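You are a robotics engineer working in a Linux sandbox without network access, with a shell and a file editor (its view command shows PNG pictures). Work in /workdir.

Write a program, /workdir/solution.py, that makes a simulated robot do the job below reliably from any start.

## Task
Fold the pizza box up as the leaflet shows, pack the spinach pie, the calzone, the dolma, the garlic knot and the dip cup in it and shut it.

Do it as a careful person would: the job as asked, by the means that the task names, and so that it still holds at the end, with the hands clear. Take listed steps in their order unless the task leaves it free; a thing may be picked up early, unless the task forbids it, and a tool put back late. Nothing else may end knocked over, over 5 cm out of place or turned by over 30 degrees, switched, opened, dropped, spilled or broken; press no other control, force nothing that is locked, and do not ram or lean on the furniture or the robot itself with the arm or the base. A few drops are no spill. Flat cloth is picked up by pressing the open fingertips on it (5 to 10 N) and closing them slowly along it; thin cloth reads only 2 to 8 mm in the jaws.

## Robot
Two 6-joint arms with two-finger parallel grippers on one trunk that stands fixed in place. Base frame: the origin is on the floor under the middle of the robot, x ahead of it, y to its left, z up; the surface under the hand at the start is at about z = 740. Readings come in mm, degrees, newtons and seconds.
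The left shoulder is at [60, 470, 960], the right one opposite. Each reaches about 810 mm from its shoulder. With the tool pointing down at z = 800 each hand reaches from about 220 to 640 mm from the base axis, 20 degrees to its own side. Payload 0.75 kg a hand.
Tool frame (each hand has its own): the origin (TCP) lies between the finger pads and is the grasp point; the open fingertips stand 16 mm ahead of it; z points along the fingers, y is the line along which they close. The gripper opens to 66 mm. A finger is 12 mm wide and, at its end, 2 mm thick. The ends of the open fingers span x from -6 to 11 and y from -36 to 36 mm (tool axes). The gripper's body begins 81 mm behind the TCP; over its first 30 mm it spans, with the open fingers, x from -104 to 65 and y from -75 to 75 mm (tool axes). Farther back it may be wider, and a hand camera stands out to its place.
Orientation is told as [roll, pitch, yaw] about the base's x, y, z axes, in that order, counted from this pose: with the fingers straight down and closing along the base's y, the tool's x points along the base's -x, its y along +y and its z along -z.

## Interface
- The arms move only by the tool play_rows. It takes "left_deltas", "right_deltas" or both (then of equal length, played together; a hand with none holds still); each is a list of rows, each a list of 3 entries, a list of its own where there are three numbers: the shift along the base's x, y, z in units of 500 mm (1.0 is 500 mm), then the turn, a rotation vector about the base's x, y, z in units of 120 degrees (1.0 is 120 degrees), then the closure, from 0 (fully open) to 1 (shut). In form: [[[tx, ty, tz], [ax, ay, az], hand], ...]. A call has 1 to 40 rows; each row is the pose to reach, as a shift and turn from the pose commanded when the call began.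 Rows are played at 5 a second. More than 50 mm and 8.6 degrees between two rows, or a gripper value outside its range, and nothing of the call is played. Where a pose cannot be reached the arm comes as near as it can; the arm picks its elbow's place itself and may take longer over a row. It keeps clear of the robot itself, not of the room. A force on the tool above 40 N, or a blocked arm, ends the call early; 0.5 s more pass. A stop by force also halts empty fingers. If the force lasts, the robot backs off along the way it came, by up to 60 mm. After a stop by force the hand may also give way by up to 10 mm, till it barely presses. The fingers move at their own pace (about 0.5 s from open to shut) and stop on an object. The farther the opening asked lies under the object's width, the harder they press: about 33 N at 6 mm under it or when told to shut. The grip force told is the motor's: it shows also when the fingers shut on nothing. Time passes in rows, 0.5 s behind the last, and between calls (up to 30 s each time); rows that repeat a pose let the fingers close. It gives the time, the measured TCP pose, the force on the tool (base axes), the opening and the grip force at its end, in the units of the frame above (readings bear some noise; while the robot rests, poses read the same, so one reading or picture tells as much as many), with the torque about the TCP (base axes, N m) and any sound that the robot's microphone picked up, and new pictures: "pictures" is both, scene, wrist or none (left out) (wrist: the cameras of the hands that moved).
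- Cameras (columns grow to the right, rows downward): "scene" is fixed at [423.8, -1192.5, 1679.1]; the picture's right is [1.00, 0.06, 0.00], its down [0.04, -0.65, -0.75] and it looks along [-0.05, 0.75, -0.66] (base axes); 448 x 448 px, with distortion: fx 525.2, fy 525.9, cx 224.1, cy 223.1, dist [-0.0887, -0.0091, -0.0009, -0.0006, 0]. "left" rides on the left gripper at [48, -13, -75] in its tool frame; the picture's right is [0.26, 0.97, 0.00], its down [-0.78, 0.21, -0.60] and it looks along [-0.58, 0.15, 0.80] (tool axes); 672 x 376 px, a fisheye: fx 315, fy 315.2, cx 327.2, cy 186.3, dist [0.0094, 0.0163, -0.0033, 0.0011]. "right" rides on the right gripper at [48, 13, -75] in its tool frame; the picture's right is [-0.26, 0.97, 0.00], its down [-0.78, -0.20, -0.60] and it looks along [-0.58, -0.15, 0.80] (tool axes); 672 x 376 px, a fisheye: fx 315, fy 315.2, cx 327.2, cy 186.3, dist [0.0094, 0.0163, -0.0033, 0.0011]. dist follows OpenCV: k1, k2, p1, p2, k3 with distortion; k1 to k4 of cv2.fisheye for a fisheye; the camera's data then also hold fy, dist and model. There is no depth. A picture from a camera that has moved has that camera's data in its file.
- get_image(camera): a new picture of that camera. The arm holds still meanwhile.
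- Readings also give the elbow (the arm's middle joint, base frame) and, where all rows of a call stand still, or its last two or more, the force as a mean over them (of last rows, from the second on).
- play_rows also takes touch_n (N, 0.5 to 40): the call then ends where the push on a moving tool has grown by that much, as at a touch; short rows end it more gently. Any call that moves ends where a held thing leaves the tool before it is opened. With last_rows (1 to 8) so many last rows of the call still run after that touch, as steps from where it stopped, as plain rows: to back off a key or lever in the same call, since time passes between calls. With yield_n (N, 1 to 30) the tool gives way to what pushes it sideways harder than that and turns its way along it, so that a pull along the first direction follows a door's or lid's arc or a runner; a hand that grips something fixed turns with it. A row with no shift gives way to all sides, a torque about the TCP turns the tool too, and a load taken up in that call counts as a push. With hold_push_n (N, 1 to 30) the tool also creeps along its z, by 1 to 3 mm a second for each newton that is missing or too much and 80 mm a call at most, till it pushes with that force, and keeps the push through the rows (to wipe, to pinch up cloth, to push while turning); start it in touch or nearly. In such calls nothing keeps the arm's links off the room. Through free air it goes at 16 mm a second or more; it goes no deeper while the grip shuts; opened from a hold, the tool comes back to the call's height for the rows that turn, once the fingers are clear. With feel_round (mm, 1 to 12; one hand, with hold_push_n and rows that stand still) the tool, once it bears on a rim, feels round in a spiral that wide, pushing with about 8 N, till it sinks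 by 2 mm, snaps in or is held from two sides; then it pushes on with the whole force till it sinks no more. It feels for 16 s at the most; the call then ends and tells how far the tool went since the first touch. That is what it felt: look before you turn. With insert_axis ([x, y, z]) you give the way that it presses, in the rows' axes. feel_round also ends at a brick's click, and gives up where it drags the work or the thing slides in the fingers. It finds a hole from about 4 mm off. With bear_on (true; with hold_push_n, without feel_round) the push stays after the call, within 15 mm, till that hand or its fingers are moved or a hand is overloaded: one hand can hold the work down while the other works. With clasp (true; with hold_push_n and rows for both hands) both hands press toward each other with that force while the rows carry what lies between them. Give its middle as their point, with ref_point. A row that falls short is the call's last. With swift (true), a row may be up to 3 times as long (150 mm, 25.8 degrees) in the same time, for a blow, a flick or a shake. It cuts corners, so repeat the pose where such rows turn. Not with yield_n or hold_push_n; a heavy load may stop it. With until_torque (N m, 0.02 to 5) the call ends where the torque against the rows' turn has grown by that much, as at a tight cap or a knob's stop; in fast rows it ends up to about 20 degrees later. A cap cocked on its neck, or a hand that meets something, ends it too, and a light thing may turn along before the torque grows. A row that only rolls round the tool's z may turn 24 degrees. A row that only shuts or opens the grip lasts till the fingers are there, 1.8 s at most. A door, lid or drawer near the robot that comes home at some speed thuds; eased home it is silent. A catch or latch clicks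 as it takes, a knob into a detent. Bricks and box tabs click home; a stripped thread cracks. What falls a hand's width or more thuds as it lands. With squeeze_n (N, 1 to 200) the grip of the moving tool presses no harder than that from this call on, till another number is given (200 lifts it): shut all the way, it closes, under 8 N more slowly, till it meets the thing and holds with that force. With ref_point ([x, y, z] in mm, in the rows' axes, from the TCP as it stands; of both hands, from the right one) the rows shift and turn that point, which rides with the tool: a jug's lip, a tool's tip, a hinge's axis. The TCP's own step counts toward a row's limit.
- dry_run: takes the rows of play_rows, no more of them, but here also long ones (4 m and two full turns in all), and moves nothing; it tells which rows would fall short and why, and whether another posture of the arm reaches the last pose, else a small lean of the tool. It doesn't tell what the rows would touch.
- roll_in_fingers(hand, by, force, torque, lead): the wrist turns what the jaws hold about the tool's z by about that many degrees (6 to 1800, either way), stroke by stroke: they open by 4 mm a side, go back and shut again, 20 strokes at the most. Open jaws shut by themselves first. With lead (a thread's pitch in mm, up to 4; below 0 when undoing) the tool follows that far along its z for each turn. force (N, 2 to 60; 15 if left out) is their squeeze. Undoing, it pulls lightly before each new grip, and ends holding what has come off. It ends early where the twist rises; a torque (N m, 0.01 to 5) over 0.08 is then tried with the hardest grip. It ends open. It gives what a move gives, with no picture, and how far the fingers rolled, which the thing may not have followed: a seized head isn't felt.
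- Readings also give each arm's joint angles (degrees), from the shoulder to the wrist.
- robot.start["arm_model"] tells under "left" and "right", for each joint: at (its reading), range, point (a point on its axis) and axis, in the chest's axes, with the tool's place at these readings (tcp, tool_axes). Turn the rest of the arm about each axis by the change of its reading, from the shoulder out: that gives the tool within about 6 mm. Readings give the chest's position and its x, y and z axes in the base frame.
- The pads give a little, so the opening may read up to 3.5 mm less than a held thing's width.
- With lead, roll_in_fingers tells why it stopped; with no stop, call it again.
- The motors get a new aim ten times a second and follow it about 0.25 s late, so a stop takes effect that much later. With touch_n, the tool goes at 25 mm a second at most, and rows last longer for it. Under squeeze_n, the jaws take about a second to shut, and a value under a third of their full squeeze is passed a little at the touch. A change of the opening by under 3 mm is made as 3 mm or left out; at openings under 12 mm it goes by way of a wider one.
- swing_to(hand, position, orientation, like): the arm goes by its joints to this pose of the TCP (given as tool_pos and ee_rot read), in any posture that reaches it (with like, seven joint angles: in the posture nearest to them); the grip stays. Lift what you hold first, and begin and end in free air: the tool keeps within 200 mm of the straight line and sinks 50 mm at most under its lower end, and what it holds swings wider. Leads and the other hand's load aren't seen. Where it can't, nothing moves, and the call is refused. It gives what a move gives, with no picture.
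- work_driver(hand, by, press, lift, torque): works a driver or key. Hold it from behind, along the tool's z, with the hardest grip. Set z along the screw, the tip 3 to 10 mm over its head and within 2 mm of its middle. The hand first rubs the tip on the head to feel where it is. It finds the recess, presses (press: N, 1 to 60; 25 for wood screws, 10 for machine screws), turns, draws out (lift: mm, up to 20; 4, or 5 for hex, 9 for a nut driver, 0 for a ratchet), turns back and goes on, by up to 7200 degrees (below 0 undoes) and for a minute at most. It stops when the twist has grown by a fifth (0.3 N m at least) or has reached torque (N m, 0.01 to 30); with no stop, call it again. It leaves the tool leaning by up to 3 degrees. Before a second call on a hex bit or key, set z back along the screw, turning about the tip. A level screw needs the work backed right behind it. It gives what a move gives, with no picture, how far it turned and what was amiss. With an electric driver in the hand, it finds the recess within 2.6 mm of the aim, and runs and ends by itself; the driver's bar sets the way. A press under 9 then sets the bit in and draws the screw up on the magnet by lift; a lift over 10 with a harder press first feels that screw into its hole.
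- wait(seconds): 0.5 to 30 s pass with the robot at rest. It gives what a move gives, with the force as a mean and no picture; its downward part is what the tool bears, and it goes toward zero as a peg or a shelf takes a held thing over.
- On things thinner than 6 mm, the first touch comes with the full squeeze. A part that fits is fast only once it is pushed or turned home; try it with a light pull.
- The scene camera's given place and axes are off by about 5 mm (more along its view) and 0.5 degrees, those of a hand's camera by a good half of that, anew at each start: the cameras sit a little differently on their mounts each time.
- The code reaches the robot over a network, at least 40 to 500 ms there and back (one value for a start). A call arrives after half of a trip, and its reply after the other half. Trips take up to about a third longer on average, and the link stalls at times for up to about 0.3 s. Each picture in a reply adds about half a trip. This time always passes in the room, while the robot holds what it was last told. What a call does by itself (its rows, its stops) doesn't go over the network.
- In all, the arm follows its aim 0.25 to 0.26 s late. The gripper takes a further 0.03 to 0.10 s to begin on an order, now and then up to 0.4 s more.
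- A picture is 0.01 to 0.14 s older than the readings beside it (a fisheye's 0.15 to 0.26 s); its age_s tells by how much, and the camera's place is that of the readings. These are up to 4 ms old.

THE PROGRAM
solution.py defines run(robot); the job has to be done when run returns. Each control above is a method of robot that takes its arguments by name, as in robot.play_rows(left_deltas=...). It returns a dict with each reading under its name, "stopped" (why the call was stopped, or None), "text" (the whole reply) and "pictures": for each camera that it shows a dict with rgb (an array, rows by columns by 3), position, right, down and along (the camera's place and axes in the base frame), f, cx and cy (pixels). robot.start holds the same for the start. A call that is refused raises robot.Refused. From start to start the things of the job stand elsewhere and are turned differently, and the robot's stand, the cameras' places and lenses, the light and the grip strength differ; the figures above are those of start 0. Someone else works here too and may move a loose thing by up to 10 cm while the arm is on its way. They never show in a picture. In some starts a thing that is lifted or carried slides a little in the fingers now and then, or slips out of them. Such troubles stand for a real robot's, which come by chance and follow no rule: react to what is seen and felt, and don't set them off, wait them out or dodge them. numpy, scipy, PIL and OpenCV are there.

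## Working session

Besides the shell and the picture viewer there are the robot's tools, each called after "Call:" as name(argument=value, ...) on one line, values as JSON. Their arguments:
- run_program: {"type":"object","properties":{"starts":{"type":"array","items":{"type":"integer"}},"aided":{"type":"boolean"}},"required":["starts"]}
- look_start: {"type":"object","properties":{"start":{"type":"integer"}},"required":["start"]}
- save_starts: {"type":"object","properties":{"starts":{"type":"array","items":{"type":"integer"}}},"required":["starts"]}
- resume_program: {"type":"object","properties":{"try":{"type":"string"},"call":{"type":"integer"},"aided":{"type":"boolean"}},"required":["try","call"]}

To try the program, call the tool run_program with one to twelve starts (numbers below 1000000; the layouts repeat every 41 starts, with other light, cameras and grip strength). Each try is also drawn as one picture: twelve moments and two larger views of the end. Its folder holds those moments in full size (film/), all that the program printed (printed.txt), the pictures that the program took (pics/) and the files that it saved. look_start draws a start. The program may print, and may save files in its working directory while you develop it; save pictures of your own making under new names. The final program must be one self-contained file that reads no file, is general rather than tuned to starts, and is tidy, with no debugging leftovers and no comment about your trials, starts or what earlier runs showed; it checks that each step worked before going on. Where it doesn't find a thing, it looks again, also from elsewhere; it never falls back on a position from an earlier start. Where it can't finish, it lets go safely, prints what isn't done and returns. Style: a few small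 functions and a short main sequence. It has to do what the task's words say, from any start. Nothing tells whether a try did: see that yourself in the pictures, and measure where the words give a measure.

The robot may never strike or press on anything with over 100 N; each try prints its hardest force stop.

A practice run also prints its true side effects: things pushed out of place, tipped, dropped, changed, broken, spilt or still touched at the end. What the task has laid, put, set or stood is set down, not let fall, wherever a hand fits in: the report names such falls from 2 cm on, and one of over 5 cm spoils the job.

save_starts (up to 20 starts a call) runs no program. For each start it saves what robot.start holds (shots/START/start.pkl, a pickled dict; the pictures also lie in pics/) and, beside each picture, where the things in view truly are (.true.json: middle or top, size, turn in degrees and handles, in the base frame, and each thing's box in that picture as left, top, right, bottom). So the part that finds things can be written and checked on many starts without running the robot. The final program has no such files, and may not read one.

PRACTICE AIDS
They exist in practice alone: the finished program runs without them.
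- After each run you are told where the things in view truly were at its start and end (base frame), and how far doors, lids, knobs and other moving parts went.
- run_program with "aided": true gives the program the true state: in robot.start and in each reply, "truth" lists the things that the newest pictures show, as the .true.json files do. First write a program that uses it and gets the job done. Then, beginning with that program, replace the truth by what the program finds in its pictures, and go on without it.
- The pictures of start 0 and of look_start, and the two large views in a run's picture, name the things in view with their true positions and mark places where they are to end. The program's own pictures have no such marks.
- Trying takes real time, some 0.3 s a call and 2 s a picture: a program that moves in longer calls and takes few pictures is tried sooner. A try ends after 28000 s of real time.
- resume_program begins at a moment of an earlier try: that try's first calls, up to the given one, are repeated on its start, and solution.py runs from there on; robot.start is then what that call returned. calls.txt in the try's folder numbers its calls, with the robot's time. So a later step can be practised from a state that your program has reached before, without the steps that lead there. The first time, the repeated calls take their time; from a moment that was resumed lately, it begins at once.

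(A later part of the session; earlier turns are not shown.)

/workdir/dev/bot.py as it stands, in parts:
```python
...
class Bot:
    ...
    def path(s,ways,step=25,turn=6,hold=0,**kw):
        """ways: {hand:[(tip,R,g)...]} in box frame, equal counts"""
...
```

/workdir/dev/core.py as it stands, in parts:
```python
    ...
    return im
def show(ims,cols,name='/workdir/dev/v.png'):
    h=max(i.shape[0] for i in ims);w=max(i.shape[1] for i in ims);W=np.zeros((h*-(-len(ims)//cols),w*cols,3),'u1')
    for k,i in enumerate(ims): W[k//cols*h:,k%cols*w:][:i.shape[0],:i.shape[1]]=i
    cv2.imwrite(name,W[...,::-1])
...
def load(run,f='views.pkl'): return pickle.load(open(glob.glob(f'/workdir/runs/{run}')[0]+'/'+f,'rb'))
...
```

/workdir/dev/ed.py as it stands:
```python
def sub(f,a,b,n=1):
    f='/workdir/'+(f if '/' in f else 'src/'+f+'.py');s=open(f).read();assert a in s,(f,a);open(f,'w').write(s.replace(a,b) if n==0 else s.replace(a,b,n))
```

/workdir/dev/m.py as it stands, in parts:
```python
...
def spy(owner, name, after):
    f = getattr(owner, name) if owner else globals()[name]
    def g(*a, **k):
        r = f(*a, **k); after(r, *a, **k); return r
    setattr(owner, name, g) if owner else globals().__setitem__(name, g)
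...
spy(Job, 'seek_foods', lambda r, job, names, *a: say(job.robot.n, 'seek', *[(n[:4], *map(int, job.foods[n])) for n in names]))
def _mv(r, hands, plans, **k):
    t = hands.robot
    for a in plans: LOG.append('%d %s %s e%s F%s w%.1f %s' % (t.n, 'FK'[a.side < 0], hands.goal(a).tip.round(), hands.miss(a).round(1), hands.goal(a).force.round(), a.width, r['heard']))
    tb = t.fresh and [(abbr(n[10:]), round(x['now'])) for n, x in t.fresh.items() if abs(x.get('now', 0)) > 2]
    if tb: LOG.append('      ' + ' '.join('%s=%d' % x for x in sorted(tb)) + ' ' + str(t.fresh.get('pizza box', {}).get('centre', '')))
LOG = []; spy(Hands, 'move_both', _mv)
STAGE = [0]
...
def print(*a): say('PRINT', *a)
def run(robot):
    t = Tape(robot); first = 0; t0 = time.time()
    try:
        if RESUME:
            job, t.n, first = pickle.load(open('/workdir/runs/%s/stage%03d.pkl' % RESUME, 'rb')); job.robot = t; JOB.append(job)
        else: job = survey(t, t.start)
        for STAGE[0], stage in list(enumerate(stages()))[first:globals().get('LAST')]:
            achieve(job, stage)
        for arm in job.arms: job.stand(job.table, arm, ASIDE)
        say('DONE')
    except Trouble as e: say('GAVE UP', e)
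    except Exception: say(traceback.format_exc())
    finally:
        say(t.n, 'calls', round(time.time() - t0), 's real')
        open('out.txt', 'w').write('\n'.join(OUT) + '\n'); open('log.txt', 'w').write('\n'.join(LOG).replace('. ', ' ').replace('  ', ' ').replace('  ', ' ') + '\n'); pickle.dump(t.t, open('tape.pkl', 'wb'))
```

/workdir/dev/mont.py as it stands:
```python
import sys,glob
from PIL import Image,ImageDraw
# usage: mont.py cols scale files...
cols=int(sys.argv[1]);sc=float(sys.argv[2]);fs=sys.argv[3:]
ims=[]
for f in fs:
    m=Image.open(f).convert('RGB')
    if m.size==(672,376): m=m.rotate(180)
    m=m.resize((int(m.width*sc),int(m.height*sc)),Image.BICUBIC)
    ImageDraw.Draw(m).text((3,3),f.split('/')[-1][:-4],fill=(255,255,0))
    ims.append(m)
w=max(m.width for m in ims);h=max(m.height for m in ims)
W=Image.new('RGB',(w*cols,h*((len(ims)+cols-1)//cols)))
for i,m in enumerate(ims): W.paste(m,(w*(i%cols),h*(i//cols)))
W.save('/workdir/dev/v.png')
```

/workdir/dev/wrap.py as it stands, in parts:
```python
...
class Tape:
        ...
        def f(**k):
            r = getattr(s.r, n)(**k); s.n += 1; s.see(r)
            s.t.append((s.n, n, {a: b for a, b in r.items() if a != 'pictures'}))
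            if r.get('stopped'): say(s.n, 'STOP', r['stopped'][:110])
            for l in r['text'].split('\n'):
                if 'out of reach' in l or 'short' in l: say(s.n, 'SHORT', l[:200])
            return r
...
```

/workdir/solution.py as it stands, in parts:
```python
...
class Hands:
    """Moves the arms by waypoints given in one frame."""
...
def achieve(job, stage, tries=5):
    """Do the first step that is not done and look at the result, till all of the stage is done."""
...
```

```bash
cd /workdir/runs; awk '$1>=552 && $1<=579' 060_start2/log.txt | cut -c1-100; echo;  awk '$1>=503 && $1<=530' 060_start16/log.txt | cut -c1-100; echo; awk '$1>=443 && $1<=470' 059_start0/log.txt | cut -c1-100
```

```text
552 F [-45 93 75.] e[ 1.3 -0.1 -0.4] F[0 0 0.] w29.7 
553 F [-45 93 36.] e[ 0 1.2 -0.5] F[0 0 0.] w29.7 
554 F [-45 93 36.] e[ 0.3 0.3 -0.3] F[0 0 0.] w8.4 
555 F [-45 93 36.] e[ 0.7 0.1 -0.3] F[ 0 0 -8.] w8.4 
556 K [ 0 -354 51.] e[-0.7 -1.4 0.4] F[0 0 0.] w35.7 
557 K [ 0 -333 10.] e[-1.6 -0.9 -0.6] F[0 0 0.] w35.7 
558 K [ 0 -333 10.] e[ 0.2 0.8 -0.9] F[0 0 0.] w2.1 
559 K [ -0 -251 172.] e[-0.3 4.3 -1.4] F[ 0 3 -1.] w2.1 
561 K [ 0 -335 113.] e[ 0.5 -1.4 -0.5] F[0 0 0.] w32.9 
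562 K [ 0 -375 60.] e[-0.7 -0.4 -0.3] F[0 0 0.] w52.8 
563 K [ -0 -296 47.] e[ 0.5 -1.5 -1.4] F[0 0 0.] w52.8 
564 K [ 0 -40 80.] e[-4.2 1.9 -3.2] F[ 0 3 -5.] w52.8 
564 F [-45 93 36.] e[ 1.1 -0.4 -0.4] F[ 0 -2 -8.] w8.4 
565 F [ 0 150 110.] e[ 0.7 -0.5 1.7] F[0 0 0.] w0.0 
566 F [ 0 125 57.] e[-0.8 0.7 -0.5] F[0 0 0.] w0.0 
566 K [ 0 -34 81.] e[-2.7 -0.7 -3.7] F[-0 2 -4.] w52.8 
567 F [ 0 95 56.] e[-1.3 -2.5 -0.4] F[ 0 -2 0.] w0.0 
567 K [ 0 -34 81.] e[-2.6 -0.5 -3.9] F[-0 2 -4.] w52.8 
568 F [ 0 81 56.] e[-4.5 -7.1 0.8] F[ 0 -4 0.] w0.0 
568 K [ 0 -34 81.] e[-2.6 0.2 -4.5] F[ 0 2 -5.] w52.8 
569 F [ 0 81 56.] e[-4.2 -7.4 0.9] F[ 0 -4 0.] w0.0 
569 K [ -0 -30 73.] e[-2.3 0.6 -1.6] F[ 0 2 -6.] w52.5 
570 F [ 0 81 56.] e[-4 -7.5 0.8] F[ 0 -4 0.] w0.0 
570 K [ 0 -28 67.] e[-1.6 2.6 0.9] F[-0 1 -8.] w52.5 
571 F [ 0 81 56.] e[-3.8 -7.7 0.9] F[ 0 -4 0.] w0.0 
571 K [ -0 -27 62.] e[-1.7 3.5 3.4] F[ -0 1 -10.] w52.5 
572 F [ 0 92 58.] e[ 1.4 -1.1 0.1] F[0 0 0.] w0.0 
572 K [ -0 -27 60.] e[-1.6 4.2 5.1] F[ -0 1 -12.] w52.5 
573 F [ -0 110 62.] e[ 1.2 -1.1 0.3] F[0 0 0.] w0.0 
573 K [ 0 -27 58.] e[-1.4 4.3 7 ] F[ 0 0 -12.] w52.8 
574 F [ 0 70 90.] e[-0.3 0.4 0.3] F[0 0 0.] w0.0 
575 F [-0 74 52.] e[ -4.7 5.3 -11.4] F[ 0 0 -12.] w0.0 
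575 K [ -0 -27 55.] e[-1 5 8.4] F[ 0 0 -4.] w52.8 
576 K [ -0 -177 155.] e[ 0.7 -0.2 -0.8] F[0 0 0.] w52.8 
578 F [-0 74 70.] e[ 1.6 -1 -0.3] F[0 0 0.] w0.0 
579 F [ -0 170 170.] e[ 1 -0.6 -0.2] F[0 0 0.] w66.1 

503 F [-45 93 75.] e[-0.4 0.9 0.9] F[0 0 0.] w30.0 
504 F [-45 93 36.] e[-0.9 0.3 -0.8] F[0 0 0.] w30.0 
505 F [-45 93 36.] e[-0.6 -0.5 -0.8] F[0 0 0.] w8.5 
506 F [-45 93 36.] e[-0.2 -1 -0.8] F[ 0 0 -8.] w8.5 
507 K [ -0 -354 51.] e[-1.5 1.6 2.6] F[0 0 0.] w35.8 
508 K [ 0 -333 10.] e[-1.5 0.2 -0.1] F[0 0 0.] w35.8 
509 K [ 0 -333 10.] e[ 0.4 2.7 -0.1] F[0 0 0.] w2.1 
510 K [ -0 -251 172.] e[-3.4 2.5 -0.4] F[-0 3 -1.] w2.1 
512 K [ 0 -335 113.] e[ 2.7 2.7 -0.6] F[0 0 0.] w32.8 
513 K [ -0 -375 60.] e[-1.8 1.4 0.1] F[0 0 0.] w52.8 
514 K [ -0 -296 47.] e[-0.7 -0.5 -1.1] F[0 0 0.] w52.9 
515 K [ 0 -40 80.] e[-2.3 3.6 3.5] F[-0 3 -5.] w52.2 
515 F [-45 93 36.] e[-0.1 -1.7 -0.9] F[-0 -2 -8.] w8.5 
516 F [ -0 150 110.] e[-0.5 -1.6 0.3] F[0 0 0.] w0.0 
517 F [ 0 125 57.] e[-0.7 0.3 -0.2] F[0 0 0.] w0.0 
517 K [ -0 -34 81.] e[-2.7 0.4 -4.2] F[-0 2 -4.] w52.9 
518 F [ 0 95 56.] e[-2.6 0.4 -1.6] F[ 0 -2 0.] w0.0 
518 K [ -0 -34 81.] e[-2.5 0.8 -4.5] F[-0 2 -4.] w52.9 
519 F [-0 81 56.] e[-0.8 1.2 -3.1] F[-0 -4 0.] w0.0 
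519 K [ -0 -34 81.] e[-1.7 1 -3.3] F[-0 2 -5.] w53.2 
520 F [-0 81 56.] e[-2.2 -1.2 -2.7] F[-0 -4 0.] w0.0 
520 K [ 0 -30 73.] e[-0.5 0.5 0.1] F[ 0 2 -6.] w53.1 
521 F [-0 81 56.] e[-1.3 -0.6 -3.3] F[-0 -4 0.] w0.0 
521 K [ -0 -28 67.] e[0.6 2.6 6.3] F[ 0 1 -8.] w53.3 
522 F [-0 81 56.] e[-1.1 -0.3 -4 ] F[-0 -4 0.] w0.0 
522 K [ 0 -27 62.] e[ 1 2.8 10.6] F[ 0 1 -10.] w53.5 
523 F [ 0 92 58.] e[ -1.4 3.7 -10.5] F[0 0 0.] w0.0 
523 K [ -0 -27 60.] e[ 1.3 4.1 10.9] F[ 0 1 -12.] w53.4 
524 F [ 0 110 62.] e[ -0.4 7 -10 ] F[0 0 0.] w0.0 
524 K [ -0 -27 58.] e[ 2.4 4.5 11.2] F[ -0 0 -12.] w53.2 
525 F [-0 70 90.] e[ 0.3 1 -0.2] F[0 0 0.] w0.0 
526 F [-0 74 52.] e[-2.2 -1.7 -2.6] F[ 0 0 -12.] w0.0 
526 K [ 0 -27 55.] e[ 8.4 -4.2 -4.4] F[ 0 0 -4.] w52.9 
527 K [ 0 -177 155.] e[2.4 1.7 0.1] F[0 0 0.] w52.8 
529 F [-0 74 70.] e[-1.8 -0.4 -1.1] F[0 0 0.] w0.0 
530 F [ -0 170 170.] e[ 0.5 -1.2 0 ] F[0 0 0.] w66.0 

443 F [-45 93 75.] e[ 0.2 -0.8 -0.1] F[0 0 0.] w29.9 
444 F [-45 93 36.] e[-0.1 1 -0.8] F[0 0 0.] w29.9 
445 F [-45 93 36.] e[-0.3 0.5 -0.9] F[0 0 0.] w8.5 
446 F [-45 93 36.] e[ 0.3 0.3 -0.9] F[ 0 0 -8.] w8.5 
447 K [ -0 -354 51.] e[ 1.7 -0.4 1.4] F[0 0 0.] w35.6 
448 K [ 0 -333 10.] e[-0.4 -0.8 -0.6] F[0 0 0.] w35.6 
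449 K [ 0 -333 10.] e[1.5 4.3 0.6] F[0 0 0.] w2.1 
450 K [ 0 -251 172.] e[-1.6 4.4 -0.5] F[ 0 3 -1.] w2.1 
452 K [ 0 -335 113.] e[-0.9 0 1.8] F[0 0 0.] w32.9 
453 K [ -0 -375 60.] e[0.9 0.1 0 ] F[0 0 0.] w52.9 
454 K [ -0 -296 47.] e[-1.7 -1 -0.4] F[0 0 0.] w52.9 
455 K [ -0 -40 80.] e[-5.2 1.9 2.8] F[-0 3 -5.] w52.4 
455 F [-45 93 36.] e[ 0.3 -0.1 -1 ] F[-0 -2 -8.] w8.5 
456 F [ -0 150 110.] e[-0.1 2.1 -0.9] F[0 0 0.] w0.0 
457 F [ -0 125 57.] e[-0.6 0.2 -0.3] F[0 0 0.] w0.0 
457 K [ -0 -34 81.] e[-3.7 0.1 -5.7] F[-0 2 -4.] w52.9 
458 F [-0 95 56.] e[-0.2 1.8 -2.6] F[-0 -2 0.] w0.0 
458 K [ -0 -34 81.] e[-3.2 0.2 -5.3] F[ 0 2 -4.] w52.9 
459 F [-0 81 56.] e[-0.8 -0.1 -1.3] F[-0 -4 0.] w0.0 
459 K [ -0 -34 81.] e[-3.1 0.3 -4.1] F[-0 2 -5.] w52.9 
460 F [-0 81 56.] e[-0.9 -0.9 -1.8] F[-0 -4 0.] w0.0 
460 K [ -0 -30 73.] e[-0.8 1.1 1.1] F[-0 2 -6.] w53.4 
461 F [-0 81 56.] e[-0.8 -0.7 -3 ] F[-0 -4 0.] w0.0 
461 K [ 0 -28 67.] e[0.2 2.8 7.1] F[-0 1 -8.] w53.4 
462 F [-0 81 56.] e[-0.9 -0.8 -3.5] F[-0 -4 0.] w0.0 
462 K [ -0 -27 62.] e[ 0.4 3.2 11.5] F[ -0 1 -10.] w53.6 
463 F [-0 92 58.] e[ -1.8 6 -10.3] F[0 0 0.] w0.0 
463 K [ -0 -27 60.] e[ 0.5 3.7 12.2] F[ 0 1 -12.] w53.4 
464 F [ -0 110 62.] e[-1 0.1 -1.6] F[0 0 0.] w0.0 
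464 K [ -0 -27 58.] e[-1.1 0.5 -5 ] F[ 0 0 -12.] w52.9 
465 F [-0 70 90.] e[-1.1 -1.5 -0.2] F[0 0 0.] w0.0 
466 F [-0 74 52.] e[-6.2 3.7 -7.2] F[ 0 0 -12.] w0.0 
466 K [ -0 -27 55.] e[-0.8 1.7 -2.6] F[-0 0 -4.] w52.9 
467 K [ -0 -177 155.] e[-0.1 0.2 -1.3] F[0 0 0.] w52.9 
469 F [-0 74 70.] e[ 1.6 -1.2 2.8] F[0 0 0.] w0.0 
470 F [ -0 170 170.] e[ 0 -0.2 0.8] F[0 0 0.] w66.0 
```

```bash
cd /workdir/dev; cat > /tmp/e.py <<'E'
import sys;sys.path.insert(0,'/workdir/dev')
from ed import sub
sub('dev/m.py',"def _mv(r, hands, plans, **k):","""TRACE = ()
_mb = Hands.move_both
def _traced(hands, plans, **k):
    if not any(f.name in TRACE for f in traceback.extract_stack()) or any(f.name in ('travel', 'locate') for f in traceback.extract_stack()): r = _mb(hands, plans, **k); _mv(r, hands, plans); return r
    ways = list(zip(*plans.values())); heard = ''
    for i, w in enumerate(ways):
        r = _mb(hands, {a: [x] for a, x in zip(plans, w)}, **dict(k, pictures=CAMS, hold=k.get('hold', 0) if i == len(ways) - 1 else 0)); _mv(r, hands, plans); heard += r['heard']
    return dict(r, heard=heard)
CAMS = 'scene'
def _mv(r, hands, plans, **k):""")
sub('dev/m.py',"LOG = []; spy(Hands, 'move_both', _mv)","LOG = []; Hands.move_both = _traced")
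sub('dev/m.py',"""str(t.fresh.get('pizza box', {}).get('centre', '')))""","""str([t.fresh.get('pizza box', {}).get(k, '') for k in ('centre', 'tilt')]))""")
sub('dev/m.py',"            achieve(job, stage)\n","            achieve(job, stage, globals().get('TRIES', 5))\n")
E
python /tmp/e.py; cat > mk.sh <<'E'
#!/bin/sh
cd /workdir; cat src/[a-y]_*.py dev/wrap.py dev/m.py > solution.py; echo "$1" >> solution.py
E
sh mk.sh "RESUME=('060_start2',551);TRACE=('swing_lid_over','raise_lid');TRIES=1"
```

```text
(no output)
```

Call:
resume_program(try="060_start2", call=551, aided=true)

```text
start 2: the program ran to its end; ended at 1936 s after 51 calls; force stops 0; side effects: none; picture: runs/061_start2/film.png
truly, at the start (base frame, mm): pizza box middle [424.0, -93.0, 741.0], turned 10.0 degrees; spinach pie middle [465.0, 349.0, 751.0], turned 19.0 degrees; pizza box inside top [424.0, -91.0, 743.0], turned 10.0 degrees; calzone middle [365.0, 438.0, 751.0], turned -133.0 degrees; dolma middle [399.0, -416.0, 750.0], turned 166.0 degrees; garlic knot middle [533.0, -368.0, 751.0], turned -11.0 degrees; dip cup middle [581.0, 284.0, 752.0], turned 60.0 degrees; pizza box left lid wing middle [278.0, 126.0, 741.0], turned to 0.0 degrees (shut 90.0, open 0.0); pizza box lid middle [383.0, 141.0, 741.0], turned to 0.0 degrees (shut 90.0, open 0.0); pizza box left front ear middle [331.0, -233.0, 741.0], turned to -0.0 degrees (shut 90.0, open 0.0); pizza box back wall middle [403.0, 27.0, 741.0], turned to -0.0 degrees (shut 90.0, open 0.0); pizza box left back ear middle [289.0, 6.0, 741.0], turned to 0.0 degrees (shut 90.0, open 0.0); pizza box front wall middle [445.0, -212.0, 741.0], turned to -0.0 degrees (shut 90.0, open 0.0); pizza box wall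 top middle [450.0, -240.0, 741.0], turned to -0.0 degrees (shut 90.0, open 0.0); pizza box left side middle [310.0, -113.0, 741.0], turned to 0.0 degrees (shut 90.0, open 0.0); pizza box inner wall middle [454.0, -267.0, 741.0], turned to 0.0 degrees (shut 90.0, open 0.0)
truly, at the end (base frame, mm): pizza box middle [395.0, -36.0, 741.0], turned 0.0 degrees; spinach pie middle [434.0, -2.0, 754.0], turned 0.0 degrees; pizza box inside top [395.0, -34.0, 743.0], turned 0.0 degrees; calzone middle [360.0, -11.0, 754.0], turned -169.0 degrees; dolma middle [440.0, -74.0, 753.0], turned 91.0 degrees; garlic knot middle [399.0, -69.0, 754.0], turned -11.0 degrees; dip cup middle [343.0, -63.0, 755.0], turned -94.0 degrees; pizza box wall top middle [395.0, -130.0, 791.0], turned to 84.4 degrees (shut 90.0, open 0.0); pizza box front wall middle [395.0, -133.0, 766.0], turned to 89.4 degrees (shut 90.0, open 0.0); pizza box inner wall middle [395.0, -126.0, 767.0], turned to 94.8 degrees (shut 90.0, open 0.0); pizza box lid middle [395.0, 90.0, 850.0], turned to 77.8 degrees (shut 90.0, open 0.0); pizza box lid flap middle [395.0, 55.0, 945.0], turned to 66.3 degrees (shut 90.0, open 0.0); pizza box left side middle [303.0, -36.0, 766.0], turned to 88.9 degrees (shut 90.0, open 0.0); pizza box right side middle [487.0, -36.0, 766.0], turned to 88.9 degrees (shut 90.0, open 0.0); pizza box left lid wing middle [312.0, 71.0, 850.0], turned to 102.4 degrees (shut 90.0, open 0.0); pizza box right lid wing middle [479.0, 71.0, 850.0], turned to 97.8 degrees (shut 90.0, open 0.0)
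truly, parts that move: pizza box left lid wing turns from 90 (shut) to 0 (open) degrees: 0 at the start, 0 to 170.5 on the way, 102.4 at the end; pizza box lid turns from 90 (shut) to 0 (open) degrees: 0 at the start, -0.2 to 124.7 on the way, 77.8 at the end; pizza box left front ear turns from 90 (shut) to 0 (open) degrees: -0 at the start, -65.9 to 147.1 on the way, 89.8 at the end; pizza box back wall turns from 90 (shut) to 0 (open) degrees: -0 at the start, -3.5 to 42 on the way, 22.2 at the end; pizza box left back ear turns from 90 (shut) to 0 (open) degrees: 0 at the start, -65.9 to 168.5 on the way, 168.5 at the end; pizza box front wall turns from 90 (shut) to 0 (open) degrees: -0 at the start, -0 to 90.6 on the way, 89.4 at the end; pizza box wall top turns from 90 (shut) to 0 (open) degrees: -0 at the start, -0 to 97.7 on the way, 84.4 at the end; pizza box left side turns from 90 (shut) to 0 (open) degrees: 0 at the start, 0 to 156.9 on the way, 88.9 at the end
```

```bash
cd /workdir/runs/061_start2; head -75 log.txt | cut -c1-130; ls pics | tr '\n' ' '
```

```text
552 F [-45 93 75.] e[ 1.6 -0.4 -0.2] F[0 0 0.] w29.7 
  fw=89 iw=89 lbe=93 lf=66 lfe=90 ls=90 rfe=90 rs=90 wt=90 [[392.0, -32.0, 741.0], 0]
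553 F [-45 93 36.] e[ 0.4 2 -0.3] F[0 0 0.] w29.7 
  fw=89 iw=89 lbe=93 lf=66 lfe=90 ls=90 rfe=90 rs=90 wt=90 [[392.0, -32.0, 741.0], 0]
554 F [-45 93 36.] e[ 0.9 0.8 -0.1] F[0 0 0.] w8.4 
  fw=90 iw=90 lbe=93 lf=66 lfe=90 ls=90 rfe=90 rs=90 wt=90 [[392.0, -34.0, 741.0], 0]
555 F [-45 93 36.] e[ 1.1 0.8 -0.1] F[ 0 0 -8.] w8.4 
  fw=90 iw=90 lbe=93 lf=66 lfe=90 ls=90 rfe=90 rs=90 wt=90 [[392.0, -33.0, 741.0], 0]
556 K [ 0 -354 51.] e[-0.7 -1.1 0.1] F[0 0 0.] w35.7 
  fw=90 iw=90 lf=66 lfe=90 ls=90 rfe=90 rlw=98 wt=90 [[392.0, -33.0, 741.0], 0]
557 K [ 0 -333 10.] e[-1.4 -0.8 -0.7] F[0 0 0.] w35.7 
  fw=90 iw=90 lf=66 lfe=90 ls=90 rfe=90 rlw=98 wt=90 [[392.0, -33.0, 741.0], 0]
558 K [ 0 -333 10.] e[-0.2 1.1 -0.9] F[0 0 0.] w2.1 
  fw=90 iw=90 lf=62 lfe=90 ls=90 rfe=90 rlw=98 wt=90 [[392.0, -33.0, 741.0], 0]
559 K [ -0 -329 46.] e[-0.7 0.9 -0.8] F[0 2 1.] w2.1 
  fw=90 iw=90 lf=63 lfe=90 lid=5 ls=90 rfe=90 rlw=98 wt=90 [[392.0, -33.0, 741.0], 0]
560 K [ 0 -318 81.] e[ 0.4 0.7 -1.5] F[-0 3 0.] w2.1 
  fw=90 iw=90 lf=64 lfe=90 lid=10 ls=90 rfe=90 rlw=98 wt=90 [[392.0, -33.0, 741.0], 0]
561 K [ -0 -303 113.] e[ 1.6 0.9 -0 ] F[-0 3 -0.] w2.1 
  fw=90 iw=90 lf=64 lfe=90 lid=14 ls=90 rfe=90 rlw=98 wt=90 [[392.0, -33.0, 741.0], 0]
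562 K [ -0 -282 142.] e[-0.4 0.3 -0.5] F[-0 3 -1.] w2.1 
  fw=90 iw=90 lf=64 lfe=90 lid=22 ls=90 rfe=90 rlw=98 wt=90 [[391.0, -33.0, 742.0], 0]
563 K [ -0 -251 172.] e[-0 1.9 -1.7] F[ 0 3 -1.] w2.1 
  fw=90 iw=90 lf=63 lfe=90 lid=35 ls=90 rfe=90 rlw=98 wt=90 [[391.0, -33.0, 741.0], 0]
565 K [ -0 -282 142.] e[-0.4 3.8 0.5] F[-0 3 -1.] w1.8 
  fw=90 iw=90 lf=62 lfe=90 lid=30 ls=90 rfe=90 rlw=98 wt=90 [[391.0, -32.0, 741.0], 0]
566 K [ 0 -306 107.] e[-0.5 3.3 1.1] F[-0 3 0.] w1.8 
  fw=90 iw=90 lf=62 lfe=90 lid=23 ls=90 rfe=90 rlw=98 wt=90 [[392.0, -33.0, 741.0], 0]
567 K [ -0 -324 64.] e[-0.5 1.6 2.1] F[0 0 0.] w1.8 
  fw=90 iw=90 lf=62 lfe=90 lid=12 ls=90 rfe=90 rlw=98 wt=90 [[392.0, -32.0, 741.0], 0]
568 K [ -0 -324 64.] e[-0.4 0.4 1 ] F[0 0 0.] w32.9 
  fw=90 iw=90 lf=62 lfe=90 lid=12 ls=90 rfe=90 rlw=98 wt=90 [[392.0, -32.0, 741.0], 0]
569 K [ -0 -324 64.] e[-0.5 0.3 0.8] F[0 0 0.] w32.9 
  fw=90 iw=90 lf=62 lfe=90 lid=12 ls=90 rfe=90 rlw=98 wt=90 [[392.0, -32.0, 741.0], 0]
570 K [ -0 -324 64.] e[-0.6 0.2 0.7] F[0 0 0.] w32.9 
  fw=90 iw=90 lf=62 lfe=90 lid=12 ls=90 rfe=90 rlw=98 wt=90 [[392.0, -32.0, 741.0], 0]
571 K [ 0 -335 113.] e[ 0.5 -0.2 0.9] F[0 0 0.] w32.9 
  fw=90 iw=90 lf=62 lfe=90 lid=12 ls=90 rfe=90 rlw=98 wt=90 [[392.0, -32.0, 741.0], 0]
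572 K [ 0 -375 60.] e[ 0.1 -0.9 -0.2] F[0 0 0.] w52.8 
  fw=90 iw=90 lf=62 lfe=90 lid=12 ls=90 rfe=90 rs=90 wt=90 [[392.0, -32.0, 741.0], 0]
573 K [ -0 -365 12.] e[-2.6 -0.8 0.5] F[0 0 0.] w52.8 
  fw=90 iw=90 lf=62 lfe=90 lid=12 llw=102 ls=90 rfe=90 wt=90 [[392.0, -32.0, 741.0], 0]
574 K [ -0 -305 10.] e[-1.5 -0.5 -0.9] F[0 0 0.] w52.8 
  fw=90 iw=90 lf=62 lfe=90 lid=13 llw=102 ls=90 rfe=90 wt=90 [[392.0, -32.0, 741.0], 0]
575 K [ -0 -296 47.] e[ 1.2 -0.5 -0.6] F[0 0 0.] w52.8 
  fw=90 iw=90 lf=62 lfe=90 lid=19 llw=102 ls=90 rlw=98 wt=90 [[392.0, -32.0, 741.0], 0]
576 K [ -0 -282 69.] e[ 0.2 -2.1 -2.2] F[0 0 0.] w52.8 
576 F [-45 93 36.] e[ 1.5 -0.3 -0.4] F[ 0 -2 -8.] w8.4 
  fw=90 iw=90 lf=62 lfe=90 lid=24 llw=102 ls=90 rlw=98 wt=90 [[392.0, -32.0, 741.0], 0]
577 K [ 0 -261 104.] e[ 0.4 -2.3 -1.1] F[0 0 0.] w52.8 
577 F [-45 93 36.] e[ 1.3 -0.1 -0.4] F[ 0 -2 -8.] w8.4 
  fw=90 iw=90 lf=62 lfe=90 lid=30 llw=102 ls=90 rlw=98 wt=90 [[392.0, -32.0, 741.0], 0]
578 K [ -0 -238 132.] e[ 0.7 -2.6 -1.3] F[0 0 0.] w52.8 
578 F [-45 93 36.] e[ 1.3 -0.2 -0.4] F[ 0 -2 -8.] w8.4 
  fw=90 iw=90 lf=62 lfe=90 lid=36 llw=102 ls=90 rlw=98 wt=90 [[392.0, -32.0, 742.0], 0]
579 K [ -0 -191 148.] e[ 1.4 -4.2 -1.7] F[0 0 0.] w52.8 
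579 F [-45 93 36.] e[ 1.3 -0.2 -0.4] F[ 0 -2 -8.] w8.4 
  fw=90 iw=90 lf=62 lfe=90 lid=45 llw=102 ls=90 rlw=98 wt=90 [[392.0, -32.0, 741.0], 0]
580 K [ 0 -142 137.] e[ 2.1 -4 -2.6] F[0 0 0.] w52.8 
580 F [-45 93 36.] e[ 1.3 -0.3 -0.4] F[ 0 -2 -8.] w8.4 
  fw=90 iw=90 lf=62 lfe=90 lid=55 llw=102 ls=90 rlw=98 wt=90 [[392.0, -32.0, 741.0], 0]
581 K [ -0 -98 127.] e[ 0.9 -1.3 -0.7] F[0 0 0.] w52.8 
581 F [-45 93 36.] e[ 1.3 -0.4 -0.4] F[ 0 -2 -8.] w8.4 
  fw=90 iw=90 lf=62 lfe=90 lid=78 llw=102 ls=90 rlw=98 wt=90 [[392.0, -32.0, 741.0], 0]
582 K [ -0 -59 118.] e[ 3.6 -2.2 2.9] F[0 0 0.] w52.8 
582 F [-45 93 36.] e[ 1.4 -0.4 -0.4] F[ 0 -2 -8.] w8.4 
  fw=90 iw=90 lf=62 lfe=90 lid=82 llw=111 ls=90 rlw=104 wt=90 [[392.0, -32.0, 741.0], 0]
583 K [ -0 -45 105.] e[-0.8 -0.2 -0.4] F[-0 3 -3.] w52.8 
583 F [-45 93 36.] e[ 1.4 -0.4 -0.4] F[ 0 -2 -8.] w8.4 
  fw=90 iw=90 lf=62 lfe=90 lid=95 llw=115 ls=90 rlw=105 wt=90 [[392.0, -32.0, 741.0], 0]
584 K [ -0 -43 90.] e[-3.1 1.8 -2.6] F[ 0 3 -4.] w52.8 
584 F [-45 93 36.] e[ 1.4 -0.5 -0.4] F[ 0 -2 -8.] w8.4 
  fw=90 iw=90 lf=62 lfe=90 lid=109 llw=114 ls=90 rlw=105 wt=90 [[392.0, -32.0, 741.0], 0]
585 K [ 0 -40 80.] e[-3.8 1.3 -4.7] F[ 0 3 -5.] w52.8 
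585 F [-45 93 36.] e[ 1.4 -0.5 -0.4] F[ 0 -2 -8.] w8.4 
614_scene.json 614_scene.png 620_scene.json 620_scene.png 621_scene.json 621_scene.png 622_scene.json 622_scene.png 623_scene.json 623_scene.png 624_scene.json 624_scene.png 625_scene.json 625_scene.png 626_scene.json 626_scene.png 628_scene.json 628_scene.png 629_scene.json 629_scene.png 630_scene.json 630_scene.png 631_scene.json 631_scene.png 632_scene.json 632_scene.png 633_scene.json 633_scene.png 634_scene.json 634_scene.png 636_scene.json 636_scene.png 637_scene.json 637_scene.png 638_scene.json 638_scene.png 639_scene.json 639_scene.png 640_scene.json 640_scene.png 641_scene.json 641_scene.png 642_scene.json 642_scene.png 643_scene.json 643_scene.png 644_scene.json 644_scene.png 645_scene.json 645_scene.png 646_scene.json 646_scene.png 647_scene.json 647_scene.png 648_scene.json 648_scene.png 663_right.json 663_right.png 664_left.json 664_left.png 665_scene.json 665_scene.png 
```

```bash
cd /workdir/runs; grep -n "lid=" 056_start0/out.txt | cut -c1-140 | head -24; python - <<'E'
import pickle
for r in('061_start2',):
  for n,k,x in pickle.load(open(r+'/tape.pkl','rb')):
    T={t['name']:t for t in x.get('truth',[])}
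    if 'pizza box lid' in T and 558<n<590:
        l=T['pizza box lid'];p=l['pivot'];print(n,round(l['now']),p,T.get('pizza box back wall',{}).get('now'))
E
python /workdir/dev/mont.py 4 1 $(ls 061_start2/pics/6{34,36,37,38,39,40,41,42}_scene.png)
```

```text
308:  (409, 45, 742, 177, 0) bw=22 iw=86 lf=64 lid=29 llw=96 ls=91 rbe=93 rlw=98 rs=90 wt=95
310:  (410, 45, 741, 177, 0) iw=86 lf=63 lid=10 llw=96 ls=91 rbe=93 rlw=98 rs=90 wt=95
313:  (410, 45, 741, 177, 0) iw=86 lf=63 lid=14 llw=96 ls=91 rbe=93 rlw=98 rs=90 wt=95
316:  (410, 45, 742, 177, 0) fw=90 iw=86 lf=63 lid=30 llw=96 ls=91 rfe=90 rlw=98 rs=90 wt=95
320:  (408, 48, 742, 177, 1) bw=87 fw=90 iw=86 lbe=92 lid=29 llw=96 rfe=90 rlw=98 rs=90 wt=94
324:  (406, 51, 741, 177, 0) bw=91 fw=90 iw=86 lf=63 lid=60 llw=96 rfe=90 rlw=98 rs=90 wt=94
327:  (405, 54, 741, 179, 0) bw=91 fw=89 iw=86 lf=63 lid=64 llw=96 rlw=98 rs=90 wt=93
331:  (404, 61, 741, 179, 0) bw=91 fw=89 iw=86 lf=63 lid=62 llw=96 rbe=93 rlw=98 wt=93
334:  (405, 62, 741, 180, 0) bw=91 fw=89 iw=86 lf=65 lid=63 llw=96 rfe=90 rlw=98 wt=93
337:  (406, 64, 741, 180, 0) bw=91 fw=89 iw=86 lf=86 lid=60 llw=96 rfe=90 rlw=98 wt=93
340:  (408, 69, 741, 180, 0) bw=91 fw=89 iw=86 lf=97 lid=60 llw=96 rfe=90 rlw=98 wt=93
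343:  (408, 69, 741, 180, 0) bw=91 fw=89 iw=86 lf=122 lid=70 llw=96 rfe=90 rlw=98 rs=90 wt=93
346:  (408, 69, 741, 180, 0) bw=91 fw=89 iw=86 lf=122 lid=71 llw=96 rfe=90 rlw=98 rs=90 wt=93
349:  None bw=88 fw=89 iw=86 lf=85 lid=94 ls=91 rlw=98 rs=90 wt=93
351:  None bw=88 fw=89 iw=86 lf=85 lid=94 ls=91 rlw=98 rs=90 wt=93
354:  (406, 66, 741, -180, 0) bw=88 fw=89 iw=86 lf=85 lid=94 rbe=90 rfe=90 rlw=98 rs=90 wt=93
356:  (406, 66, 741, -180, 0) bw=88 fw=89 iw=86 lf=85 lid=94 ls=91 rfe=90 rlw=98 rs=90 wt=93
358:  (406, 66, 741, -180, 0) bw=88 fw=89 iw=86 lf=85 lid=94 ls=91 rfe=90 rlw=98 rs=90 wt=93
360:  (406, 66, 741, -180, 0) bw=88 fw=89 iw=86 lf=85 lid=94 rbe=90 rfe=90 rlw=98 rs=90 wt=93
361:  (406, 66, 741, -180, 0) bw=88 fw=89 iw=86 lf=85 lid=94 rbe=90 rfe=90 rlw=98 rs=90 wt=93
362:  (406, 66, 741, -180, 0) bw=88 fw=89 iw=86 lf=85 lid=94 rbe=90 rfe=90 rlw=98 rs=90 wt=93
559 5 [390.0, 112.0, 746.0] None
560 10 [390.0, 112.0, 749.0] None
561 14 [391.0, 111.0, 754.0] None
562 22 [390.0, 111.0, 756.0] None
563 35 [389.0, 111.0, 756.0] None
564 35 [389.0, 111.0, 756.0] None
565 30 [389.0, 112.0, 751.0] None
566 23 [390.0, 113.0, 747.0] None
567 12 [390.0, 113.0, 745.0] None
568 12 [390.0, 113.0, 744.0] None
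569 12 [390.0, 113.0, 744.0] None
570 12 [390.0, 113.0, 744.0] None
571 12 [390.0, 113.0, 744.0] None
572 12 [390.0, 113.0, 744.0] None
573 12 [390.0, 113.0, 744.0] None
574 13 [390.0, 113.0, 744.0] None
575 19 [390.0, 113.0, 748.0] None
576 24 [390.0, 113.0, 749.0] None
577 30 [391.0, 112.0, 753.0] None
578 36 [391.0, 111.0, 757.0] None
579 45 [391.0, 109.0, 762.0] None
580 55 [391.0, 106.0, 767.0] None
581 78 [391.0, 105.0, 769.0] None
582 82 [391.0, 97.0, 778.0] None
583 95 [391.0, 98.0, 778.0] None
584 109 [391.0, 101.0, 774.0] None
585 118 [391.0, 103.0, 772.0] None
586 119 [392.0, 104.0, 771.0] 36.8
587 119 [393.0, 103.0, 771.0] None
588 119 [393.0, 103.0, 771.0] None
589 120 [393.0, 103.0, 771.0] None
```

```bash
cd /workdir/runs; awk '$1>=88 && $1<=111 || $1>=124 && $1<=129' 060_start2/log.txt | grep -v "170.\]" | cut -c1-100; echo; awk '$1>=66 && $1<=89' 060_start16/log.txt | grep " 4.\]" | cut -c1-100; echo;  awk '$1>=369 && $1<=385' 060_start2/log.txt | cut -c1-100
```

```text
88 F [436 142 20.] e[-2 0.9 0.8] F[0 0 0.] w0.0 
89 F [436 142 4.] e[-4.1 2.8 -1.8] F[ 0 0 -8.] w0.0 
90 K [ 389 -134 20.] e[-0.6 0.9 0.8] F[0 0 0.] w0.0 
91 K [ 389 -134 4.] e[-3.4 -1.9 -2.2] F[ 0 0 -8.] w0.0 
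92 F [396 185 4.] e[-2.7 2.6 -2 ] F[-2 2 -8.] w0.0 
92 K [396 -95 4.] e[ 1.3 -4.3 -1.9] F[ 0 3 -8.] w0.0 
93 F [396 185 29.] e[0.3 0.9 0.8] F[0 0 0.] w0.0 
93 K [396 -95 29.] e[-0.2 1.1 -0.7] F[0 0 0.] w0.0 
97 F [419 178 20.] e[-0 0.3 1.1] F[0 0 0.] w0.0 
98 F [419 178 4.] e[-2 2.4 -1.9] F[ 0 0 -8.] w0.0 
99 K [ 398 -101 20.] e[-0.7 0.1 -0.3] F[0 0 0.] w0.0 
100 K [ 398 -101 4.] e[-2.6 -1.5 -2.1] F[ 0 0 -8.] w0.0 
101 F [396 185 4.] e[ 0.1 3.8 -1.9] F[-3 1 -8.] w0.0 
101 K [396 -95 4.] e[-0.2 -3.8 -2.1] F[-1 3 -8.] w0.0 
102 F [396 185 29.] e[-0.2 0.4 0.6] F[0 0 0.] w0.0 
102 K [396 -95 29.] e[ 2.6 1.3 -1 ] F[0 0 0.] w0.0 
106 F [413 183 20.] e[0.8 1.3 0.8] F[0 0 0.] w0.0 
107 F [413 183 4.] e[-2 2.8 -2.2] F[ 0 0 -8.] w0.0 
108 K [398 -97 20.] e[-0 -0.5 0.9] F[0 0 0.] w0.0 
109 K [398 -97 4.] e[-2.3 -2.5 -2.2] F[ 0 0 -8.] w0.0 
110 F [396 185 4.] e[-1.2 3.5 -1.9] F[-3 0 -8.] w0.0 
110 K [396 -95 4.] e[-0.6 -3.8 -2.1] F[-2 2 -8.] w0.0 
111 F [396 185 29.] e[1.1 1.3 0.1] F[0 0 0.] w0.0 
111 K [396 -95 29.] e[ 0.9 -1 0.3] F[0 0 0.] w0.0 
124 F [410 183 20.] e[ 1.8 -1.3 1 ] F[0 0 0.] w0.0 
125 F [410 183 4.] e[-1.9 1.9 -2 ] F[ 0 0 -8.] w0.0 
126 K [397 -96 20.] e[-0.3 -0.1 0.3] F[0 0 0.] w0.0 
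127 K [397 -96 4.] e[-1.9 -2 -2 ] F[ 0 0 -8.] w0.0 
128 F [396 185 4.] e[-1 2.9 -2.1] F[-3 0 -8.] w0.0 
128 K [396 -95 4.] e[-0.8 -3.1 -1.9] F[-2 2 -8.] w0.0 
129 F [396 185 29.] e[ 0.4 0.4 -0.5] F[0 0 0.] w0.0 
129 K [396 -95 29.] e[ 1.6 -1.1 -1.1] F[0 0 0.] w0.0 

67 F [382 176 4.] e[-3.3 -0.1 -1.9] F[ 0 0 -8.] w0.0 
69 K [ 340 -101 4.] e[-2.9 -4 -5.4] F[ 0 0 -8.] w0.0 
70 F [396 185 4.] e[-3.3 1.1 -2 ] F[ 2 1 -8.] w0.0 
70 K [396 -95 4.] e[-2.4 -2.3 -4.5] F[ 3 0 -8.] w0.0 
76 F [397 185 4.] e[-3.8 3.9 -1.9] F[ 0 0 -8.] w0.0 
78 K [373 -94 4.] e[-5.3 -4.2 -5.1] F[ 0 0 -8.] w0.0 
79 F [396 185 4.] e[-2.8 3.7 -1.8] F[-3 -0 -8.] w0.0 
79 K [396 -95 4.] e[-2.9 -0.8 -4.5] F[ 3 -0 -8.] w0.0 
85 F [397 184 4.] e[-3.1 0.8 -1.9] F[ 0 0 -8.] w0.0 
87 K [377 -95 4.] e[-4.8 -2 -5.1] F[ 0 0 -8.] w0.0 
88 F [396 185 4.] e[-2.5 1.1 -1.9] F[-2 2 -8.] w0.0 
88 K [396 -95 4.] e[-3.3 -1.9 -4.3] F[ 3 0 -8.] w0.0 

369 F [ 0 -190 20.] e[ 0.2 -0.7 1 ] F[0 0 0.] w56.0 
370 F [ 0 -190 4.] e[-0.3 1.4 -0.8] F[ 0 0 -22.] w55.6 
371 K [ 0 -346 24.] e[-0.6 0 0.4] F[0 0 0.] w58.1 
372 K [ 0 -346 12.] e[-1.3 -0.3 -0.4] F[0 0 0.] w58.1 
372 F [ 0 -190 4.] e[-0.3 1.3 -0.8] F[ 0 0 -22.] w55.6 
373 K [ 0 -346 4.] e[-2.3 -1.9 -2.1] F[ 0 0 -4.] w58.1 
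373 F [ 0 -190 4.] e[-0.3 1.2 -0.8] F[ 0 0 -22.] w55.6 
374 K [ 0 -340 4.] e[-3.4 1.8 -0.7] F[ 0 16 -2.] w60.2 
374 F [ 0 -190 4.] e[-0.3 1.3 -1 ] F[ 0 -9 -22.] w55.6 
375 K [ 0 -329 28.] e[-14.7 27.1 2.6] F[-0 16 -6.] w58.1 
375 F [ 0 -190 4.] e[ 0 0.1 -0.9] F[ -0 -9 -22.] w55.3 
376 K [ 0 -346 23.] e[-0.1 0.7 -0.2] F[0 0 0.] w58.1 
376 F [ 0 -190 4.] e[ 0.4 -0.7 -0.9] F[ 0 0 -22.] w55.3 
377 K [ -0 -343 25.] e[ 0 0.4 -1.1] F[0 0 0.] w60.9 
378 K [ -0 -343 13.] e[-0.5 -0.6 -0.9] F[0 0 0.] w60.9 
378 F [ 0 -190 4.] e[ 0.2 -0.6 -0.8] F[ 0 0 -22.] w55.6 
379 K [ -0 -343 5.] e[-1.8 -1.9 -1.4] F[ 0 0 -4.] w60.9 
379 F [ 0 -190 4.] e[ 0.4 -0.6 -0.9] F[ 0 0 -22.] w55.6 
380 K [ 0 -336 5.] e[-1.7 -3.1 -0.8] F[ 0 16 -2.] w61.6 
380 F [ 0 -190 4.] e[ 0.3 -0.3 -1.1] F[ 0 -9 -22.] w55.6 
381 K [ 0 -318 26.] e[-4.8 12.6 1.1] F[-0 7 -1.] w19.9 
381 F [ 0 -190 4.] e[ 0.4 -0.4 -0.9] F[ 0 -4 -22.] w55.6 
383 K [ 0 -320 65.] e[-0.2 -0.2 -1.4] F[0 0 0.] w19.9 
383 F [ 0 -190 4.] e[ 0.4 -0.7 -0.8] F[ 0 0 -22.] w55.6 
384 K [ 0 -330 170.] e[ 1.9 -0.4 -0.4] F[0 0 0.] w65.8 
385 F [ -0 170 170.] e[ 2 -0.6 0.4] F[0 0 0.] w66.1 
```

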